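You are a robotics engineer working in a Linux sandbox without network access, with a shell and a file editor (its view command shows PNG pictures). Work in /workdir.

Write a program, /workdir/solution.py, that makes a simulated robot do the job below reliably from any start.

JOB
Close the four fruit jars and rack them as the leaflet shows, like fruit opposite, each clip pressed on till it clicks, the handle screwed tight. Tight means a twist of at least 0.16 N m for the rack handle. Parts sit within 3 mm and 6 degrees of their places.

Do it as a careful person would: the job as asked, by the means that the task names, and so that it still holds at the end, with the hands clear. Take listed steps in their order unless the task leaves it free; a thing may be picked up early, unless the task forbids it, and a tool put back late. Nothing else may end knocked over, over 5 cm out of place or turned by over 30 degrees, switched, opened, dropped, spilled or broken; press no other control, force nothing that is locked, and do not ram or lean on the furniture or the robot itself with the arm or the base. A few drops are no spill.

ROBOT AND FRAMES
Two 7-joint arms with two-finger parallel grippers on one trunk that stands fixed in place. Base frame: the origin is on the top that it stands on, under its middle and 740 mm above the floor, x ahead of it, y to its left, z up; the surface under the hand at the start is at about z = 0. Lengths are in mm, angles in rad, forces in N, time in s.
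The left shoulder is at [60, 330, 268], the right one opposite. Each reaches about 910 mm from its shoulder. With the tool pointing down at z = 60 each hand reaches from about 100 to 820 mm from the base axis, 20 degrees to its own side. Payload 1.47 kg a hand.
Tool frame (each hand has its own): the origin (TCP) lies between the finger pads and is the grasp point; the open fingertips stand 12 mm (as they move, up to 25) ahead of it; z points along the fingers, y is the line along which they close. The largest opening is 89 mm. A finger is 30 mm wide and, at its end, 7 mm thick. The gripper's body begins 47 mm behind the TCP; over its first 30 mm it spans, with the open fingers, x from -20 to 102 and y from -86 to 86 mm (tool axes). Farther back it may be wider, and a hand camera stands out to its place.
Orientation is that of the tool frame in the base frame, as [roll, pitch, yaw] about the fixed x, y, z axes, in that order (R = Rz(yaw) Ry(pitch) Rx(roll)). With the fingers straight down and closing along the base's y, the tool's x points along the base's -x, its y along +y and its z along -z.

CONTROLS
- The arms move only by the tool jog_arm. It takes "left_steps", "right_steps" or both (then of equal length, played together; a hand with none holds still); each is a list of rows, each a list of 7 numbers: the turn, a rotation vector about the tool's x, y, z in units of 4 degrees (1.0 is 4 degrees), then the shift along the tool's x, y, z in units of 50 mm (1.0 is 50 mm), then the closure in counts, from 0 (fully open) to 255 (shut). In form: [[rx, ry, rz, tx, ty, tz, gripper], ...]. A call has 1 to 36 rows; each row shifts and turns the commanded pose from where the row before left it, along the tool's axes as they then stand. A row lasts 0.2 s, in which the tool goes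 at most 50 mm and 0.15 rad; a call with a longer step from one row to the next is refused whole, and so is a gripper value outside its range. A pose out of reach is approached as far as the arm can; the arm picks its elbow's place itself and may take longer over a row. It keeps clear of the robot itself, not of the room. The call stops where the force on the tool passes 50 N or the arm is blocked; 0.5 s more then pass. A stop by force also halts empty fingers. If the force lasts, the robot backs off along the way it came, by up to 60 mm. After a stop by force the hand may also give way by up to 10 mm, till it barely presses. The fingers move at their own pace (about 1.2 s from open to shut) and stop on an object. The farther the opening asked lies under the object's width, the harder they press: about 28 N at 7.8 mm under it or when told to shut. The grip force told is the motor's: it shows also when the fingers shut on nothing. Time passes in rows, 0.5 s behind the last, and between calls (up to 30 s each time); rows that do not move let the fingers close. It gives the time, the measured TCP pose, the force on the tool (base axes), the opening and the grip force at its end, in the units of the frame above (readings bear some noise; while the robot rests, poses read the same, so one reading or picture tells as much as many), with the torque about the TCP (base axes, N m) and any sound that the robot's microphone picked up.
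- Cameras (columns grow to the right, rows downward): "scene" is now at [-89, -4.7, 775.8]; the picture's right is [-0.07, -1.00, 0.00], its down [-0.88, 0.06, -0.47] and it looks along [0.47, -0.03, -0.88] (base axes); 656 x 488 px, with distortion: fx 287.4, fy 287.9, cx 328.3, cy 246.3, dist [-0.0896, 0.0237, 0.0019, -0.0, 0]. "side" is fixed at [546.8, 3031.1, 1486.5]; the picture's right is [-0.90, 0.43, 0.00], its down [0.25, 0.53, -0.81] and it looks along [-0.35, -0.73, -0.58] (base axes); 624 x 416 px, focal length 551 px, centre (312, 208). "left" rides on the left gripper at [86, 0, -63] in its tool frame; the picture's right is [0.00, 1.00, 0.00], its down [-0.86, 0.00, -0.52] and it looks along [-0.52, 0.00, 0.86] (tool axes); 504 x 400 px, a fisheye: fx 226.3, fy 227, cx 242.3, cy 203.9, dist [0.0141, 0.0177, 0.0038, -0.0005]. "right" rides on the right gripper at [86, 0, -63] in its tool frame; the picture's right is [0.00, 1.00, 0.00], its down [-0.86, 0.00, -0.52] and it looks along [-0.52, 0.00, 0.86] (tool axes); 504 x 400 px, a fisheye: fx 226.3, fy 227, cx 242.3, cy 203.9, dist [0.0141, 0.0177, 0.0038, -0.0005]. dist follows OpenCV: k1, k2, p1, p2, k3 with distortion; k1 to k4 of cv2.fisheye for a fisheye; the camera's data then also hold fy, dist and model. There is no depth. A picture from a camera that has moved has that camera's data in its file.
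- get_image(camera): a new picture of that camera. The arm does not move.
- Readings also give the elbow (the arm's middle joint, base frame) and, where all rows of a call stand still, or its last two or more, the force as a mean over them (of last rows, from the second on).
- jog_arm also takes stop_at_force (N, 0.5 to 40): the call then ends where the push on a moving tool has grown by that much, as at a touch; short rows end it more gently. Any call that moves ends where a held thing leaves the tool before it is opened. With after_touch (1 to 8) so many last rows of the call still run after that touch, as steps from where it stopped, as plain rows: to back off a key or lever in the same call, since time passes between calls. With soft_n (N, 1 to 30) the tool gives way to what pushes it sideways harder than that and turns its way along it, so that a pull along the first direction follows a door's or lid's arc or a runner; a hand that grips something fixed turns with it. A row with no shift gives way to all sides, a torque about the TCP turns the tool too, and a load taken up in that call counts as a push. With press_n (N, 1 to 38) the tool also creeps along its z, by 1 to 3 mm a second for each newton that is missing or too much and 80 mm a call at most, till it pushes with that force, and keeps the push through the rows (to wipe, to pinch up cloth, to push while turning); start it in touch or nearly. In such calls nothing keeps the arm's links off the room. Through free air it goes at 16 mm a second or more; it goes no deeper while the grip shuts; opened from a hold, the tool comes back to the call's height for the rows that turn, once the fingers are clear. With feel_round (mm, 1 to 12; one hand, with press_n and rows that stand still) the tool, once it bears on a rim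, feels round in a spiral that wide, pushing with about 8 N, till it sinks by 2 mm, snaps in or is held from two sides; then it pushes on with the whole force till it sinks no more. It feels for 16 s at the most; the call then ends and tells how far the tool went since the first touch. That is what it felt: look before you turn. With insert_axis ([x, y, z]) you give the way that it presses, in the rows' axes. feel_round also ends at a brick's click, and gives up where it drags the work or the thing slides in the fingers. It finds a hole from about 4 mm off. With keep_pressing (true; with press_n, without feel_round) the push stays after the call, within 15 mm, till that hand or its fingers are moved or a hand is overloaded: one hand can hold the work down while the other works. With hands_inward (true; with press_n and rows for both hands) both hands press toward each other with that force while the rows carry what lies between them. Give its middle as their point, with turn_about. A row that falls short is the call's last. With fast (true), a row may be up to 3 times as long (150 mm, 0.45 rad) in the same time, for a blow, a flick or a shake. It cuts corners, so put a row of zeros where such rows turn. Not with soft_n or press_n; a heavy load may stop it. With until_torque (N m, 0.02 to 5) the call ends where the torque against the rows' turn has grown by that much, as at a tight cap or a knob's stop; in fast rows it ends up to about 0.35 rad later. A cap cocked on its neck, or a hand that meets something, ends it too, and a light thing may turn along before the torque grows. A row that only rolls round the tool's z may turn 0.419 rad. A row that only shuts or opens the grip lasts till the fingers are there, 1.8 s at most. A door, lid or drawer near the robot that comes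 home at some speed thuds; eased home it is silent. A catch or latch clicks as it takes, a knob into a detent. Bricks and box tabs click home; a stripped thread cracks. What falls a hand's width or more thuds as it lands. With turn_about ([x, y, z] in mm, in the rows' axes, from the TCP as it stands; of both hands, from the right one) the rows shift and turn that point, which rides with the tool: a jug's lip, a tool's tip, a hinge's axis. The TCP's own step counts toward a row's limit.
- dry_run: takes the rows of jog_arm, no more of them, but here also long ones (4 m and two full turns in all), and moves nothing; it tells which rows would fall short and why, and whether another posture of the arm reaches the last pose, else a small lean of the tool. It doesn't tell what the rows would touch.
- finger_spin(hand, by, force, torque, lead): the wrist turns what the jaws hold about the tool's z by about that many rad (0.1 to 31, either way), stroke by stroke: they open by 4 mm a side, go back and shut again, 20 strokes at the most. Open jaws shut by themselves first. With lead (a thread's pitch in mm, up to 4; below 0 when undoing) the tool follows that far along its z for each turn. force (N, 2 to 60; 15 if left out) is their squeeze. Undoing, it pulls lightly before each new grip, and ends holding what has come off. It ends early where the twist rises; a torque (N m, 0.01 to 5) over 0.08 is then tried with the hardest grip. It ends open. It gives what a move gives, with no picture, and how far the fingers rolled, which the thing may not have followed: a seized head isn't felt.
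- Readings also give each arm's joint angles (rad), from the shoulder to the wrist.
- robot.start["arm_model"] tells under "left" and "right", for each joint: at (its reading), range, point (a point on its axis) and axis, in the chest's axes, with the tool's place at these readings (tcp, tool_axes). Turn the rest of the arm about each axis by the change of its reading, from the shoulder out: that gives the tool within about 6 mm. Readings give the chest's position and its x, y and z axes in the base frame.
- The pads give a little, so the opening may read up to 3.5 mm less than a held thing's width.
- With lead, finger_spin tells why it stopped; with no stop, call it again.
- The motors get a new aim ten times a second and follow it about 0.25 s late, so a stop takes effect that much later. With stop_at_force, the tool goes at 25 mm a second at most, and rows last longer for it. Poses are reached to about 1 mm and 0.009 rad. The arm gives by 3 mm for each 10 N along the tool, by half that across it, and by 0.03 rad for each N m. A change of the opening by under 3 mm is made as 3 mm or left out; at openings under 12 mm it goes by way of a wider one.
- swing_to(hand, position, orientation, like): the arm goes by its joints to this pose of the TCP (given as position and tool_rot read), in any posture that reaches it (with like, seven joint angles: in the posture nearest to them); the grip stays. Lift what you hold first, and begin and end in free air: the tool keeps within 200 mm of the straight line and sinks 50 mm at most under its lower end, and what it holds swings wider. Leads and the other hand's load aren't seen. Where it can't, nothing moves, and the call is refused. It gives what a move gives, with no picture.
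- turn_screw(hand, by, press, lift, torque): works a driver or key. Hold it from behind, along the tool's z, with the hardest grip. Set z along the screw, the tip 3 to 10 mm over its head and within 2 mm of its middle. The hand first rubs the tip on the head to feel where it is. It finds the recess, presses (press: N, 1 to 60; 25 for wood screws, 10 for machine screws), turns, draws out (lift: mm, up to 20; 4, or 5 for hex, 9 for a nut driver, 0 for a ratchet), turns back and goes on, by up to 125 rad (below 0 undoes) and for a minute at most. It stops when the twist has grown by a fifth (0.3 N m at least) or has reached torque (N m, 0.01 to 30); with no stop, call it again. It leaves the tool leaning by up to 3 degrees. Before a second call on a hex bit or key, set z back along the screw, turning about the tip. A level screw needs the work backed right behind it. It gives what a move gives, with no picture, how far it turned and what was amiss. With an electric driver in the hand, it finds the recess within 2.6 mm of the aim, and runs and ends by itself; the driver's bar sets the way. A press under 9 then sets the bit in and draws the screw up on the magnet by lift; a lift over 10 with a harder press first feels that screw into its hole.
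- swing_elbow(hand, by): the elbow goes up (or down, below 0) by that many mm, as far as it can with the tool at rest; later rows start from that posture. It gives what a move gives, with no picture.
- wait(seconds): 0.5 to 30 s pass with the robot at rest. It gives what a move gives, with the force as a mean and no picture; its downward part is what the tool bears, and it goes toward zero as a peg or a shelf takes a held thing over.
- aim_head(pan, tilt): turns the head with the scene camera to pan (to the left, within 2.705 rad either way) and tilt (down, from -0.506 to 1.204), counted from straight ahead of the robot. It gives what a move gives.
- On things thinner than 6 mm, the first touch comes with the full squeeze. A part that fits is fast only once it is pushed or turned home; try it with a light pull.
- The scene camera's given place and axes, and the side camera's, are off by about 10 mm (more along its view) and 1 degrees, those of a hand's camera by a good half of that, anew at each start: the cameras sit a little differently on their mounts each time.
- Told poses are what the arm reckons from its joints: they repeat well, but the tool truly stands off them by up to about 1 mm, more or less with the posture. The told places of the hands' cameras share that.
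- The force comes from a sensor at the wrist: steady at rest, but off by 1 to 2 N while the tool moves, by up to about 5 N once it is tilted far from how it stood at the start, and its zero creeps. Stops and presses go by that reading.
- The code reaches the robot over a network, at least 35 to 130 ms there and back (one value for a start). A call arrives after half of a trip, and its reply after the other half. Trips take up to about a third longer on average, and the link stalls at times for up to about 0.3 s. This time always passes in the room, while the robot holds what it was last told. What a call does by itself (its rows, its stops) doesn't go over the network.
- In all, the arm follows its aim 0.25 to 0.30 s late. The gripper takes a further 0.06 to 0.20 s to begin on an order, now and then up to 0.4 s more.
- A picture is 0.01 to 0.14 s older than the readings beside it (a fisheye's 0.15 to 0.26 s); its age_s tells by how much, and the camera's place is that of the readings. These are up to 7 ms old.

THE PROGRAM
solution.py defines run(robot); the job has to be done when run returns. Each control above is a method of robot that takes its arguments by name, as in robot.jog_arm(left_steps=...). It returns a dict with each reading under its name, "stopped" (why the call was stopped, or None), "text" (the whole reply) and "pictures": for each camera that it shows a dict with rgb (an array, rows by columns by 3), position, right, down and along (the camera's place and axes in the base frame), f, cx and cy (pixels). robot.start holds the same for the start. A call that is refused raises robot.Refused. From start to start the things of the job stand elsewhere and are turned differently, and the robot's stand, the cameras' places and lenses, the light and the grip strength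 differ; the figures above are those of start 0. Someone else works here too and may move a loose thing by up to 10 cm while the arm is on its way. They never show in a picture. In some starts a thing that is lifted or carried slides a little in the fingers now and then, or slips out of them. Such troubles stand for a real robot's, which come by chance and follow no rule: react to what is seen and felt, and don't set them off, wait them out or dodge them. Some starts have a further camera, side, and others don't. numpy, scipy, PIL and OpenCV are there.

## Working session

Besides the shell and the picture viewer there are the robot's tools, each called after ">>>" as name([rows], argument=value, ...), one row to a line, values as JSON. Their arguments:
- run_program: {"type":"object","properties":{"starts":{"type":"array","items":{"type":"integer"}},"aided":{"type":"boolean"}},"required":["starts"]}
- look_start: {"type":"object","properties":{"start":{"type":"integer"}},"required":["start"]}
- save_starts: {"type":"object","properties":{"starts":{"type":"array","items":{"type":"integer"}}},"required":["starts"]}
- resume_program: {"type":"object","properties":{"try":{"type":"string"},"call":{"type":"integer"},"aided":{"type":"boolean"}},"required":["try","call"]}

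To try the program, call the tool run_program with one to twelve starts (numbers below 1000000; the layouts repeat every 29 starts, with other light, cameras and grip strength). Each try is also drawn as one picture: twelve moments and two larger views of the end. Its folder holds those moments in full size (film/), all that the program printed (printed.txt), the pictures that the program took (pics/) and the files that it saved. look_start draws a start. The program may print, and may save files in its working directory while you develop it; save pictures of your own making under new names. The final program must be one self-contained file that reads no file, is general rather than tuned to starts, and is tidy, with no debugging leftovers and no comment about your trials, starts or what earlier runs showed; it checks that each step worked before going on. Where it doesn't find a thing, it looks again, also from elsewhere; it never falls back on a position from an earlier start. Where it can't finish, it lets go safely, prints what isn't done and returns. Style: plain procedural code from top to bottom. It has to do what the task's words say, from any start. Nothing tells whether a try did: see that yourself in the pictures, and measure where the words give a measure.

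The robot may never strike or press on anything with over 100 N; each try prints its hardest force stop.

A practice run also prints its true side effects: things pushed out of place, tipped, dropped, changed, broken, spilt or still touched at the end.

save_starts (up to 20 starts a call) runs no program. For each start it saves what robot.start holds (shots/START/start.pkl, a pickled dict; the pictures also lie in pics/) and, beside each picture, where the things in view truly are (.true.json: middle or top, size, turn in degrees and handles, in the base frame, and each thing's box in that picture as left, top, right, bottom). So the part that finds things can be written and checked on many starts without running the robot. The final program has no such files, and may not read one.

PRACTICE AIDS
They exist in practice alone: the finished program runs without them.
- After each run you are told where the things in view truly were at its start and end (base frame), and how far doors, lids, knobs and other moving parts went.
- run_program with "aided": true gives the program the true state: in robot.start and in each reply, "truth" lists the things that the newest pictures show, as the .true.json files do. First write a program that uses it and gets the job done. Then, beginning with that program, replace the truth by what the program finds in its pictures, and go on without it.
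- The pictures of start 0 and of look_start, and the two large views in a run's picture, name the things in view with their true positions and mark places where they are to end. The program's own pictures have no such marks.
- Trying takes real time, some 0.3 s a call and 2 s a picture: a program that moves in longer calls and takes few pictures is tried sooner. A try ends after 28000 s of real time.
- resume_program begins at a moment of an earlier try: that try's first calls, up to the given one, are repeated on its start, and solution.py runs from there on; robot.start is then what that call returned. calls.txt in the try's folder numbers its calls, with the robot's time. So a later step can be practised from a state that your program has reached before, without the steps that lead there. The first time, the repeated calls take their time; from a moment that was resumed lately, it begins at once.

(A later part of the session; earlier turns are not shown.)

>>> run_program(starts=[30,31,32,33,36,37,44,72,77,80,82,84], aided=true)

```text
start 30: the program ran to its end; ended at 1323 s after 892 calls; force stops 0; side effects: none; picture: runs/038_start30/film.png
truly, at the start (base frame, mm): preserving rack middle [361.0, -37.0, 15.0], turned -82.0 degrees; cherry jar middle [240.0, 125.0, 35.0], turned -94.0 degrees; rubber ring middle [175.0, -244.0, 18.0], turned -80.0 degrees; glass lid middle [176.0, 347.0, 7.0], turned -111.0 degrees; yellow plum jar middle [327.0, 132.0, 35.0], turned -77.0 degrees; rubber ring middle [190.0, -332.0, 18.0], turned -80.0 degrees; glass lid middle [351.0, 324.0, 7.0], turned -176.0 degrees; cherry jar middle [164.0, 231.0, 35.0], turned -59.0 degrees; rubber ring middle [264.0, -228.0, 18.0], turned -80.0 degrees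; glass lid middle [422.0, 137.0, 7.0], turned -83.0 degrees; yellow plum jar middle [347.0, 243.0, 35.0], turned -78.0 degrees; rubber ring middle [279.0, -317.0, 18.0], turned -80.0 degrees; glass lid middle [444.0, 235.0, 7.0], turned -116.0 degrees; spring clip middle [138.0, -42.0, 8.0], turned 104.0 degrees; spring clip middle [529.0, -387.0, 8.0], turned -21.0 degrees; spring clip middle [431.0, -261.0, 8.0], turned -166.0 degrees
truly, at the end (base frame, mm): preserving rack middle [361.0, -36.0, 15.0], turned -82.0 degrees; cherry jar middle [324.0, -85.0, 43.0], turned 164.0 degrees; rubber ring middle [313.0, 1.0, 70.0], turned -58.0 degrees; glass lid middle [399.0, 12.0, 78.0], turned -151.0 degrees; yellow plum jar middle [412.0, -74.0, 43.0], turned -80.0 degrees; rubber ring middle [412.0, -73.0, 70.0], turned -45.0 degrees; glass lid middle [313.0, 1.0, 78.0], turned 103.0 degrees; cherry jar middle [398.0, 12.0, 43.0], turned -39.0 degrees; rubber ring middle [399.0, 13.0, 70.0], turned -39.0 degrees; glass lid middle [412.0, -74.0, 78.0], turned -66.0 degrees; yellow plum jar middle [313.0, 1.0, 43.0], turned -141.0 degrees; rubber ring middle [324.0, -85.0, 70.0], turned -60.0 degrees; glass lid middle [324.0, -84.0, 78.0], turned -137.0 degrees; spring clip middle [398.0, 12.0, 79.0], turned -82.0 degrees; spring clip middle [324.0, -85.0, 79.0], turned -82.0 degrees; spring clip middle [313.0, 1.0, 79.0], turned -82.0 degrees
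Starting a step over: the ring doesn't sit right.

start 31: the program ran to its end; ended at 1452 s after 999 calls; force stops 0; side effects: none; picture: runs/038_start31/film.png
truly, at the start (base frame, mm): preserving rack middle [389.0, -290.0, 15.0], turned -90.0 degrees; cherry jar middle [155.0, 44.0, 35.0], turned 98.0 degrees; rubber ring middle [270.0, -475.0, 18.0], turned -92.0 degrees; glass lid middle [260.0, 124.0, 7.0], turned 128.0 degrees; yellow plum jar middle [469.0, -99.0, 35.0], turned -155.0 degrees; rubber ring middle [268.0, -565.0, 18.0], turned -92.0 degrees; glass lid middle [235.0, -90.0, 7.0], turned -126.0 degrees; cherry jar middle [381.0, -30.0, 35.0], turned 178.0 degrees; rubber ring middle [360.0, -477.0, 18.0], turned -92.0 degrees; glass lid middle [194.0, -265.0, 7.0], turned 65.0 degrees; yellow plum jar middle [457.0, 119.0, 35.0], turned -24.0 degrees; rubber ring middle [358.0, -567.0, 18.0], turned -92.0 degrees; glass lid middle [482.0, -4.0, 7.0], turned -47.0 degrees; spring clip middle [511.0, -377.0, 8.0], turned -101.0 degrees; spring clip middle [206.0, -369.0, 8.0], turned -151.0 degrees; spring clip middle [460.0, -506.0, 8.0], turned 93.0 degrees
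truly, at the end (base frame, mm): preserving rack middle [389.0, -289.0, 15.0], turned -90.0 degrees; cherry jar middle [434.0, -244.0, 43.0], turned 24.0 degrees; rubber ring middle [435.0, -244.0, 70.0], turned 116.0 degrees; glass lid middle [435.0, -244.0, 78.0], turned 80.0 degrees; yellow plum jar middle [434.0, -334.0, 43.0], turned 134.0 degrees; rubber ring middle [347.0, -332.0, 70.0], turned -21.0 degrees; glass lid middle [346.0, -333.0, 78.0], turned -176.0 degrees; cherry jar middle [346.0, -333.0, 43.0], turned 86.0 degrees; rubber ring middle [344.0, -244.0, 70.0], turned -45.0 degrees; glass lid middle [433.0, -334.0, 78.0], turned 117.0 degrees; yellow plum jar middle [345.0, -244.0, 43.0], turned 1.0 degrees; rubber ring middle [434.0, -334.0, 70.0], turned -61.0 degrees; glass lid middle [344.0, -243.0, 78.0], turned -76.0 degrees; spring clip middle [345.0, -244.0, 79.0], turned 90.0 degrees; spring clip middle [434.0, -244.0, 79.0], turned -90.0 degrees; spring clip middle [346.0, -333.0, 79.0], turned 90.0 degrees
Starting a step over: the ring has slipped out of the fingers.
Starting a step over: the ring doesn't sit right.

start 32: the program ran to its end; ended at 1415 s after 962 calls; force stops 0; side effects: none; picture: runs/038_start32/film.png
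truly, at the start (base frame, mm): preserving rack middle [291.0, -286.0, 15.0], turned 94.0 degrees; cherry jar middle [352.0, -127.0, 35.0], turned -178.0 degrees; rubber ring middle [309.0, -480.0, 18.0], turned -90.0 degrees; glass lid middle [150.0, 57.0, 7.0], turned 82.0 degrees; yellow plum jar middle [488.0, -219.0, 35.0], turned -175.0 degrees; rubber ring middle [309.0, -570.0, 18.0], turned -90.0 degrees; glass lid middle [250.0, 58.0, 7.0], turned -103.0 degrees; cherry jar middle [184.0, -83.0, 35.0], turned 58.0 degrees; rubber ring middle [399.0, -480.0, 18.0], turned -90.0 degrees; glass lid middle [444.0, 72.0, 7.0], turned 111.0 degrees; yellow plum jar middle [336.0, -20.0, 35.0], turned -85.0 degrees; rubber ring middle [399.0, -570.0, 18.0], turned -90.0 degrees; glass lid middle [446.0, -44.0, 7.0], turned -157.0 degrees; spring clip middle [471.0, -338.0, 8.0], turned -29.0 degrees; spring clip middle [135.0, -456.0, 8.0], turned 93.0 degrees; spring clip middle [497.0, -548.0, 8.0], turned -160.0 degrees
truly, at the end (base frame, mm): preserving rack middle [291.0, -286.0, 15.0], turned 94.0 degrees; cherry jar middle [250.0, -331.0, 43.0], turned -51.0 degrees; rubber ring middle [332.0, -239.0, 70.0], turned -36.0 degrees; glass lid middle [249.0, -331.0, 78.0], turned 35.0 degrees; yellow plum jar middle [337.0, -327.0, 43.0], turned 177.0 degrees; rubber ring middle [249.0, -331.0, 70.0], turned -18.0 degrees; glass lid middle [243.0, -243.0, 78.0], turned 91.0 degrees; cherry jar middle [332.0, -239.0, 43.0], turned -49.0 degrees; rubber ring middle [244.0, -243.0, 70.0], turned -36.0 degrees; glass lid middle [332.0, -239.0, 78.0], turned 85.0 degrees; yellow plum jar middle [243.0, -244.0, 43.0], turned -111.0 degrees; rubber ring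 middle [337.0, -326.0, 70.0], turned -37.0 degrees; glass lid middle [336.0, -327.0, 78.0], turned -164.0 degrees; spring clip middle [332.0, -239.0, 79.0], turned 93.0 degrees; spring clip middle [243.0, -244.0, 79.0], turned 94.0 degrees; spring clip middle [250.0, -331.0, 79.0], turned -87.0 degrees
Starting a step over: the cherry has slipped out of the fingers.

start 33: the program ran to its end; ended at 1530 s after 1000 calls; force stops 0; side effects: none; picture: runs/038_start33/film.png
truly, at the start (base frame, mm): preserving rack middle [354.0, -206.0, 15.0], turned -85.0 degrees; cherry jar middle [167.0, 21.0, 35.0], turned 145.0 degrees; rubber ring middle [238.0, -382.0, 18.0], turned -92.0 degrees; glass lid middle [388.0, 66.0, 7.0], turned -10.0 degrees; yellow plum jar middle [292.0, -24.0, 35.0], turned -78.0 degrees; rubber ring middle [235.0, -472.0, 18.0], turned -92.0 degrees; glass lid middle [278.0, 198.0, 7.0], turned 47.0 degrees; cherry jar middle [151.0, -209.0, 35.0], turned 90.0 degrees; rubber ring middle [328.0, -385.0, 18.0], turned -92.0 degrees; glass lid middle [443.0, -27.0, 7.0], turned -89.0 degrees; yellow plum jar middle [138.0, 237.0, 35.0], turned 42.0 degrees; rubber ring middle [325.0, -475.0, 18.0], turned -92.0 degrees; glass lid middle [371.0, 177.0, 7.0], turned -92.0 degrees; spring clip middle [174.0, -284.0, 8.0], turned 175.0 degrees; spring clip middle [448.0, -405.0, 21.0], turned 11.0 degrees; spring clip middle [459.0, -471.0, 8.0], turned -99.0 degrees
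truly, at the end (base frame, mm): preserving rack middle [354.0, -206.0, 15.0], turned -85.0 degrees; cherry jar middle [394.0, -157.0, 43.0], turned 100.0 degrees; rubber ring middle [394.0, -157.0, 70.0], turned -80.0 degrees; glass lid middle [314.0, -254.0, 78.0], turned -32.0 degrees; yellow plum jar middle [402.0, -247.0, 43.0], turned -83.0 degrees; rubber ring middle [316.0, -254.0, 70.0], turned -37.0 degrees; glass lid middle [394.0, -157.0, 78.0], turned 3.0 degrees; cherry jar middle [315.0, -254.0, 43.0], turned 130.0 degrees; rubber ring middle [306.0, -166.0, 70.0], turned -60.0 degrees; glass lid middle [401.0, -248.0, 78.0], turned -136.0 degrees; yellow plum jar middle [306.0, -166.0, 43.0], turned 158.0 degrees; rubber ring middle [401.0, -247.0, 70.0], turned -62.0 degrees; glass lid middle [306.0, -167.0, 78.0], turned -136.0 degrees; spring clip middle [402.0, -247.0, 79.0], turned 96.0 degrees; spring clip middle [394.0, -157.0, 79.0], turned -84.0 degrees; spring clip middle [306.0, -166.0, 79.0], turned 96.0 degrees
Starting a step over: the cherry has slipped out of the fingers.
Starting a step over: the arm would fall short.
Starting a step over: the clip has slipped out of the fingers.
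Starting a step over: the handle isn't where it was.
Starting a step over: the handle doesn't let the fingers down.
Starting a step over: the handle isn't between the fingers.

start 36: the program ran to its end; ended at 1416 s after 1008 calls; force stops 0; side effects: none; picture: runs/038_start36/film.png
truly, at the start (base frame, mm): preserving rack middle [185.0, -46.0, 15.0], turned 10.0 degrees; cherry jar middle [184.0, 233.0, 35.0], turned -120.0 degrees; rubber ring middle [259.0, -230.0, 18.0], turned -90.0 degrees; glass lid middle [314.0, 138.0, 7.0], turned 176.0 degrees; yellow plum jar middle [311.0, 248.0, 35.0], turned 44.0 degrees; rubber ring middle [259.0, -320.0, 18.0], turned -90.0 degrees; glass lid middle [519.0, 203.0, 7.0], turned -178.0 degrees; cherry jar middle [351.0, 14.0, 35.0], turned 171.0 degrees; rubber ring middle [349.0, -230.0, 18.0], turned -90.0 degrees; glass lid middle [417.0, 106.0, 7.0], turned -165.0 degrees; yellow plum jar middle [216.0, 355.0, 35.0], turned -14.0 degrees; rubber ring middle [349.0, -320.0, 18.0], turned -90.0 degrees; glass lid middle [407.0, 209.0, 7.0], turned -112.0 degrees; spring clip middle [302.0, -434.0, 8.0], turned -150.0 degrees; spring clip middle [564.0, -362.0, 8.0], turned -90.0 degrees; spring clip middle [414.0, -448.0, 8.0], turned 55.0 degrees
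truly, at the end (base frame, mm): preserving rack middle [185.0, -46.0, 15.0], turned 10.0 degrees; cherry jar middle [220.0, 4.0, 43.0], turned -100.0 degrees; rubber ring middle [220.0, 4.0, 70.0], turned -29.0 degrees; glass lid middle [133.0, -9.0, 78.0], turned 118.0 degrees; yellow plum jar middle [235.0, -83.0, 43.0], turned 24.0 degrees; rubber ring middle [149.0, -98.0, 70.0], turned -69.0 degrees; glass lid middle [235.0, -82.0, 78.0], turned 123.0 degrees; cherry jar middle [149.0, -98.0, 43.0], turned -90.0 degrees; rubber ring middle [134.0, -9.0, 70.0], turned -32.0 degrees; glass lid middle [149.0, -98.0, 78.0], turned -65.0 degrees; yellow plum jar middle [133.0, -9.0, 43.0], turned 45.0 degrees; rubber ring middle [236.0, -82.0, 70.0], turned -89.0 degrees; glass lid middle [219.0, 3.0, 78.0], turned -153.0 degrees; spring clip middle [149.0, -98.0, 79.0], turned 100.0 degrees; spring clip middle [133.0, -9.0, 79.0], turned 101.0 degrees; spring clip middle [235.0, -83.0, 79.0], turned -80.0 degrees
Starting a step over: no hand can take the lid.
Starting a step over: the clip doesn't let the fingers down.

start 37: the program ran to its end; ended at 407 s after 279 calls; force stops 0; side effects: none; picture: runs/038_start37/film.png
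truly, at the start (base frame, mm): preserving rack middle [300.0, -46.0, 15.0], turned 10.0 degrees; cherry jar middle [111.0, 67.0, 35.0], turned 52.0 degrees; rubber ring middle [226.0, -267.0, 18.0], turned -84.0 degrees; glass lid middle [421.0, 195.0, 7.0], turned -88.0 degrees; yellow plum jar middle [296.0, 167.0, 35.0], turned -68.0 degrees; rubber ring middle [236.0, -356.0, 18.0], turned -84.0 degrees; glass lid middle [256.0, 334.0, 7.0], turned -163.0 degrees; cherry jar middle [63.0, 217.0, 35.0], turned -77.0 degrees; rubber ring middle [316.0, -258.0, 18.0], turned -84.0 degrees; glass lid middle [391.0, 111.0, 7.0], turned -90.0 degrees; yellow plum jar middle [345.0, 303.0, 35.0], turned 3.0 degrees; rubber ring middle [325.0, -347.0, 18.0], turned -84.0 degrees; glass lid middle [431.0, 326.0, 7.0], turned 41.0 degrees; spring clip middle [461.0, 71.0, 8.0], turned -93.0 degrees; spring clip middle [462.0, -142.0, 8.0], turned -93.0 degrees; spring clip middle [489.0, -319.0, 8.0], turned 138.0 degrees
truly, at the end (base frame, mm): preserving rack middle [300.0, -46.0, 15.0], turned 10.0 degrees; cherry jar middle [334.0, 5.0, 43.0], turned 11.0 degrees; rubber ring middle [226.0, -267.0, 18.0], turned -84.0 degrees; glass lid middle [421.0, 195.0, 7.0], turned -88.0 degrees; yellow plum jar middle [296.0, 167.0, 35.0], turned -68.0 degrees; rubber ring middle [236.0, -356.0, 18.0], turned -84.0 degrees; glass lid middle [256.0, 334.0, 7.0], turned -163.0 degrees; cherry jar middle [63.0, 217.0, 35.0], turned -77.0 degrees; rubber ring middle [316.0, -258.0, 18.0], turned -84.0 degrees; glass lid middle [391.0, 111.0, 7.0], turned -90.0 degrees; yellow plum jar middle [248.0, -9.0, 43.0], turned -17.0 degrees; rubber ring middle [325.0, -347.0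, 18.0], turned -84.0 degrees; glass lid middle [431.0, 326.0, 7.0], turned 41.0 degrees; spring clip middle [461.0, 71.0, 8.0], turned -93.0 degrees; spring clip middle [462.0, -142.0, 8.0], turned -93.0 degrees; spring clip middle [489.0, -319.0, 8.0], turned 138.0 degrees
Going on without the left hand: the rack's holes don't show.
Starting a step over: no hand can take the cherry.
Starting a step over: no hand can take the cherry.
Starting a step over: no hand can take the cherry.
Starting a step over: no hand can take the cherry.
Starting a step over: no hand can take the cherry.
Starting a step over: no hand can take the cherry.
Starting a step over: no hand can take the cherry.
Starting a step over: no hand can take the cherry.
Starting a step over: no hand can take the cherry.
Not done: 2 of the jars not in place.
Not done: 4 of the rings not in place.
Not done: 4 of the lids not in place.
Not done: 4 of the clips not in place.
Not done: the handle not screwed tight.

start 44: the program ran to its end; ended at 1680 s after 1116 calls; force stops 0; side effects: none; picture: runs/038_start44/film.png
truly, at the start (base frame, mm): preserving rack middle [341.0, -201.0, 15.0], turned -86.0 degrees; cherry jar middle [298.0, -44.0, 35.0], turned -76.0 degrees; rubber ring middle [216.0, -385.0, 18.0], turned -83.0 degrees; glass lid middle [306.0, 165.0, 7.0], turned 61.0 degrees; yellow plum jar middle [402.0, 165.0, 35.0], turned 144.0 degrees; rubber ring middle [227.0, -474.0, 18.0], turned -83.0 degrees; glass lid middle [207.0, 219.0, 7.0], turned 96.0 degrees; cherry jar middle [186.0, 58.0, 35.0], turned -64.0 degrees; rubber ring middle [305.0, -374.0, 18.0], turned -83.0 degrees; glass lid middle [425.0, -20.0, 7.0], turned -55.0 degrees; yellow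 plum jar middle [135.0, -229.0, 35.0], turned 147.0 degrees; rubber ring middle [316.0, -463.0, 18.0], turned -83.0 degrees; glass lid middle [289.0, 56.0, 7.0], turned -160.0 degrees; spring clip middle [541.0, -449.0, 8.0], turned -93.0 degrees; spring clip middle [391.0, -602.0, 8.0], turned -14.0 degrees; spring clip middle [496.0, -556.0, 8.0], turned -53.0 degrees
truly, at the end (base frame, mm): preserving rack middle [342.0, -200.0, 15.0], turned -86.0 degrees; cherry jar middle [302.0, -248.0, 43.0], turned -42.0 degrees; rubber ring middle [295.0, -158.0, 70.0], turned -74.0 degrees; glass lid middle [294.0, -158.0, 78.0], turned 76.0 degrees; yellow plum jar middle [295.0, -158.0, 43.0], turned 176.0 degrees; rubber ring middle [389.0, -242.0, 70.0], turned -29.0 degrees; glass lid middle [383.0, -154.0, 78.0], turned 70.0 degrees; cherry jar middle [384.0, -154.0, 43.0], turned -110.0 degrees; rubber ring middle [384.0, -154.0, 70.0], turned -47.0 degrees; glass lid middle [389.0, -242.0, 78.0], turned -42.0 degrees; yellow plum jar middle [389.0, -242.0, 43.0], turned 179.0 degrees; rubber ring middle [302.0, -247.0, 70.0], turned -43.0 degrees; glass lid middle [301.0, -248.0, 78.0], turned 154.0 degrees; spring clip middle [295.0, -158.0, 79.0], turned 94.0 degrees; spring clip middle [389.0, -242.0, 79.0], turned 93.0 degrees; spring clip middle [302.0, -248.0, 79.0], turned 93.0 degrees

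start 72: the program ran to its end; ended at 1304 s after 901 calls; force stops 0; side effects: none; picture: runs/038_start72/film.png
truly, at the start (base frame, mm): preserving rack middle [426.0, -86.0, 15.0], turned -88.0 degrees; cherry jar middle [245.0, 99.0, 35.0], turned -115.0 degrees; rubber ring middle [309.0, -280.0, 18.0], turned -90.0 degrees; glass lid middle [325.0, 252.0, 7.0], turned -168.0 degrees; yellow plum jar middle [254.0, -32.0, 35.0], turned 52.0 degrees; rubber ring middle [309.0, -370.0, 18.0], turned -90.0 degrees; glass lid middle [422.0, 294.0, 7.0], turned 5.0 degrees; cherry jar middle [142.0, 185.0, 35.0], turned 172.0 degrees; rubber ring middle [399.0, -280.0, 18.0], turned -90.0 degrees; glass lid middle [494.0, 90.0, 7.0], turned -91.0 degrees; yellow plum jar middle [385.0, 130.0, 35.0], turned -26.0 degrees; rubber ring middle [399.0, -370.0, 18.0], turned -90.0 degrees; glass lid middle [495.0, 203.0, 7.0], turned -104.0 degrees; spring clip middle [609.0, -417.0, 8.0], turned -115.0 degrees; spring clip middle [498.0, -356.0, 8.0], turned -22.0 degrees; spring clip middle [192.0, -324.0, 8.0], turned -85.0 degrees
truly, at the end (base frame, mm): preserving rack middle [426.0, -86.0, 15.0], turned -88.0 degrees; cherry jar middle [385.0, -130.0, 43.0], turned 156.0 degrees; rubber ring middle [470.0, -41.0, 70.0], turned -57.0 degrees; glass lid middle [381.0, -42.0, 78.0], turned -136.0 degrees; yellow plum jar middle [471.0, -128.0, 43.0], turned 63.0 degrees; rubber ring middle [471.0, -128.0, 70.0], turned -56.0 degrees; glass lid middle [470.0, -41.0, 78.0], turned -26.0 degrees; cherry jar middle [470.0, -41.0, 43.0], turned 86.0 degrees; rubber ring middle [381.0, -42.0, 70.0], turned -55.0 degrees; glass lid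 middle [470.0, -128.0, 78.0], turned -100.0 degrees; yellow plum jar middle [382.0, -42.0, 43.0], turned 46.0 degrees; rubber ring middle [385.0, -130.0, 70.0], turned -58.0 degrees; glass lid middle [384.0, -130.0, 78.0], turned -152.0 degrees; spring clip middle [385.0, -130.0, 79.0], turned 92.0 degrees; spring clip middle [382.0, -42.0, 79.0], turned -88.0 degrees; spring clip middle [470.0, -41.0, 79.0], turned -88.0 degrees
Starting a step over: the ring doesn't sit right.
Starting a step over: the ring doesn't sit right.
Starting a step over: the handle isn't where it was.

start 77: the program ran to its end; ended at 1550 s after 1023 calls; force stops 0; side effects: none; picture: runs/038_start77/film.png
truly, at the start (base frame, mm): preserving rack middle [347.0, -234.0, 15.0], turned -86.0 degrees; cherry jar middle [444.0, -7.0, 35.0], turned -105.0 degrees; rubber ring middle [259.0, -430.0, 18.0], turned -90.0 degrees; glass lid middle [440.0, 176.0, 7.0], turned 180.0 degrees; yellow plum jar middle [169.0, -118.0, 35.0], turned -172.0 degrees; rubber ring middle [259.0, -520.0, 18.0], turned -90.0 degrees; glass lid middle [311.0, 153.0, 7.0], turned 94.0 degrees; cherry jar middle [143.0, 37.0, 35.0], turned 102.0 degrees; rubber ring middle [349.0, -430.0, 18.0], turned -90.0 degrees; glass lid middle [255.0, -78.0, 7.0], turned 83.0 degrees; yellow plum jar middle [320.0, 7.0, 35.0], turned -68.0 degrees; rubber ring middle [349.0, -520.0, 18.0], turned -90.0 degrees; glass lid middle [213.0, 129.0, 7.0], turned -176.0 degrees; spring clip middle [512.0, -534.0, 8.0], turned 1.0 degrees; spring clip middle [52.0, -441.0, 8.0], turned 58.0 degrees; spring clip middle [614.0, -532.0, 8.0], turned 129.0 degrees
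truly, at the end (base frame, mm): preserving rack middle [347.0, -233.0, 15.0], turned -86.0 degrees; cherry jar middle [304.0, -279.0, 43.0], turned -131.0 degrees; rubber ring middle [301.0, -190.0, 70.0], turned -37.0 degrees; glass lid middle [389.0, -187.0, 78.0], turned 151.0 degrees; yellow plum jar middle [394.0, -273.0, 43.0], turned 141.0 degrees; rubber ring middle [394.0, -273.0, 70.0], turned -37.0 degrees; glass lid middle [300.0, -190.0, 78.0], turned 67.0 degrees; cherry jar middle [389.0, -186.0, 43.0], turned 30.0 degrees; rubber ring middle [389.0, -186.0, 70.0], turned -58.0 degrees; glass lid middle [393.0, -273.0, 78.0], turned 57.0 degrees; yellow plum jar middle [300.0, -191.0, 43.0], turned -14.0 degrees; rubber ring middle [304.0, -279.0, 70.0], turned -38.0 degrees; glass lid middle [304.0, -279.0, 78.0], turned 143.0 degrees; spring clip middle [394.0, -273.0, 79.0], turned 93.0 degrees; spring clip middle [389.0, -186.0, 79.0], turned 94.0 degrees; spring clip middle [304.0, -279.0, 79.0], turned 94.0 degrees
Starting a step over: the handle hasn't taken the thread.
Starting a step over: the handle isn't where it was.
Starting a step over: the handle has slipped out of the fingers.

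start 80: the program ran to its end; ended at 1447 s after 1019 calls; force stops 0; side effects: none; picture: runs/038_start80/film.png
truly, at the start (base frame, mm): preserving rack middle [418.0, -64.0, 15.0], turned 6.0 degrees; cherry jar middle [195.0, 347.0, 35.0], turned -77.0 degrees; rubber ring middle [218.0, -268.0, 18.0], turned -77.0 degrees; glass lid middle [287.0, 265.0, 7.0], turned 31.0 degrees; yellow plum jar middle [129.0, 144.0, 35.0], turned -143.0 degrees; rubber ring middle [238.0, -355.0, 18.0], turned -77.0 degrees; glass lid middle [487.0, 320.0, 7.0], turned 174.0 degrees; cherry jar middle [295.0, 105.0, 35.0], turned -99.0 degrees; rubber ring middle [305.0, -247.0, 18.0], turned -77.0 degrees; glass lid middle [385.0, 126.0, 7.0], turned 112.0 degrees; yellow plum jar middle [210.0, 12.0, 35.0], turned 12.0 degrees; rubber ring middle [326.0, -334.0, 18.0], turned -77.0 degrees; glass lid middle [485.0, 110.0, 7.0], turned 174.0 degrees; spring clip middle [260.0, -111.0, 8.0], turned 4.0 degrees; spring clip middle [463.0, -464.0, 8.0], turned 90.0 degrees; spring clip middle [356.0, -495.0, 8.0], turned 108.0 degrees
truly, at the end (base frame, mm): preserving rack middle [418.0, -64.0, 15.0], turned 6.0 degrees; cherry jar middle [458.0, -16.0, 43.0], turned -101.0 degrees; rubber ring middle [372.0, -26.0, 70.0], turned -40.0 degrees; glass lid middle [372.0, -26.0, 78.0], turned 46.0 degrees; yellow plum jar middle [371.0, -26.0, 43.0], turned 133.0 degrees; rubber ring middle [466.0, -104.0, 70.0], turned -32.0 degrees; glass lid middle [458.0, -16.0, 78.0], turned 136.0 degrees; cherry jar middle [379.0, -112.0, 43.0], turned -22.0 degrees; rubber ring middle [458.0, -16.0, 70.0], turned -46.0 degrees; glass lid middle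 [378.0, -111.0, 78.0], turned 148.0 degrees; yellow plum jar middle [466.0, -104.0, 43.0], turned -12.0 degrees; rubber ring middle [378.0, -112.0, 70.0], turned -56.0 degrees; glass lid middle [466.0, -103.0, 78.0], turned -164.0 degrees; spring clip middle [458.0, -16.0, 79.0], turned -84.0 degrees; spring clip middle [379.0, -112.0, 79.0], turned 96.0 degrees; spring clip middle [466.0, -104.0, 79.0], turned 96.0 degrees
Starting a step over: the cherry isn't between the fingers.
Starting a step over: the ring has slipped out of the fingers.
Starting a step over: the clip has slipped out of the fingers.

start 82: the program ran to its end; ended at 1369 s after 906 calls; force stops 0; side effects: none; picture: runs/038_start82/film.png
truly, at the start (base frame, mm): preserving rack middle [395.0, -223.0, 15.0], turned -88.0 degrees; cherry jar middle [107.0, -21.0, 35.0], turned -2.0 degrees; rubber ring middle [298.0, -476.0, 18.0], turned -99.0 degrees; glass lid middle [284.0, 174.0, 7.0], turned -3.0 degrees; yellow plum jar middle [232.0, -222.0, 35.0], turned -149.0 degrees; rubber ring middle [283.0, -564.0, 18.0], turned -99.0 degrees; glass lid middle [476.0, 157.0, 7.0], turned 126.0 degrees; cherry jar middle [333.0, 73.0, 35.0], turned -128.0 degrees; rubber ring middle [387.0, -490.0, 18.0], turned -99.0 degrees; glass lid middle [286.0, -46.0, 7.0], turned 110.0 degrees; yellow plum jar middle [447.0, 41.0, 35.0], turned 166.0 degrees; rubber ring middle [372.0, -579.0, 18.0], turned -99.0 degrees; glass lid middle [184.0, -133.0, 7.0], turned -3.0 degrees; spring clip middle [486.0, -432.0, 21.0], turned 6.0 degrees; spring clip middle [586.0, -626.0, 8.0], turned 154.0 degrees; spring clip middle [614.0, -522.0, 8.0], turned 150.0 degrees
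truly, at the end (base frame, mm): preserving rack middle [395.0, -223.0, 15.0], turned -88.0 degrees; cherry jar middle [354.0, -268.0, 43.0], turned -70.0 degrees; rubber ring middle [438.0, -176.0, 70.0], turned -49.0 degrees; glass lid middle [437.0, -176.0, 78.0], turned -49.0 degrees; yellow plum jar middle [441.0, -264.0, 43.0], turned 153.0 degrees; rubber ring middle [354.0, -268.0, 70.0], turned -35.0 degrees; glass lid middle [350.0, -181.0, 78.0], turned 98.0 degrees; cherry jar middle [438.0, -176.0, 43.0], turned -156.0 degrees; rubber ring middle [351.0, -180.0, 70.0], turned -48.0 degrees; glass lid middle [354.0, -268.0, 78.0], turned 62.0 degrees; yellow plum jar middle [350.0, -180.0, 43.0], turned 157.0 degrees; rubber ring middle [441.0, -264.0, 70.0], turned -46.0 degrees; glass lid middle [440.0, -264.0, 78.0], turned -92.0 degrees; spring clip middle [438.0, -176.0, 79.0], turned -88.0 degrees; spring clip middle [441.0, -264.0, 79.0], turned 93.0 degrees; spring clip middle [350.0, -180.0, 79.0], turned -88.0 degrees
Starting a step over: the plum has slipped out of the fingers.
Starting a step over: the clip isn't where it was.

start 84: the program ran to its end; ended at 1318 s after 906 calls; force stops 0; side effects: none; picture: runs/038_start84/film.png
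truly, at the start (base frame, mm): preserving rack middle [332.0, -60.0, 15.0], turned 0.0 degrees; cherry jar middle [164.0, 57.0, 35.0], turned 5.0 degrees; rubber ring middle [259.0, -230.0, 18.0], turned -90.0 degrees; glass lid middle [287.0, 244.0, 7.0], turned 178.0 degrees; yellow plum jar middle [290.0, 93.0, 35.0], turned -81.0 degrees; rubber ring middle [259.0, -320.0, 18.0], turned -90.0 degrees; glass lid middle [422.0, 375.0, 7.0], turned 13.0 degrees; cherry jar middle [197.0, 407.0, 35.0], turned 155.0 degrees; rubber ring middle [349.0, -230.0, 18.0], turned -90.0 degrees; glass lid middle [450.0, 146.0, 7.0], turned -94.0 degrees; yellow plum jar middle [201.0, 216.0, 35.0], turned 160.0 degrees; rubber ring middle [349.0, -320.0, 18.0], turned -90.0 degrees; glass lid middle [402.0, 237.0, 7.0], turned -90.0 degrees; spring clip middle [480.0, -421.0, 8.0], turned 46.0 degrees; spring clip middle [450.0, -296.0, 8.0], turned 66.0 degrees; spring clip middle [177.0, -97.0, 8.0], turned 147.0 degrees
truly, at the end (base frame, mm): preserving rack middle [332.0, -60.0, 15.0], turned 0.0 degrees; cherry jar middle [289.0, -103.0, 43.0], turned -86.0 degrees; rubber ring middle [378.0, -15.0, 70.0], turned -59.0 degrees; glass lid middle [289.0, -14.0, 78.0], turned 148.0 degrees; yellow plum jar middle [377.0, -104.0, 43.0], turned -72.0 degrees; rubber ring middle [289.0, -102.0, 70.0], turned -80.0 degrees; glass lid middle [378.0, -15.0, 78.0], turned -37.0 degrees; cherry jar middle [377.0, -15.0, 43.0], turned -115.0 degrees; rubber ring middle [289.0, -14.0, 70.0], turned -59.0 degrees; glass lid middle [377.0, -103.0, 78.0], turned -65.0 degrees; yellow plum jar middle [289.0, -14.0, 43.0], turned 130.0 degrees; rubber ring middle [377.0, -103.0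, 70.0], turned -81.0 degrees; glass lid middle [289.0, -102.0, 78.0], turned -120.0 degrees; spring clip middle [377.0, -104.0, 79.0], turned 89.0 degrees; spring clip middle [289.0, -14.0, 79.0], turned 90.0 degrees; spring clip middle [377.0, -15.0, 79.0], turned 90.0 degrees
Starting a step over: the ring doesn't sit right.
```

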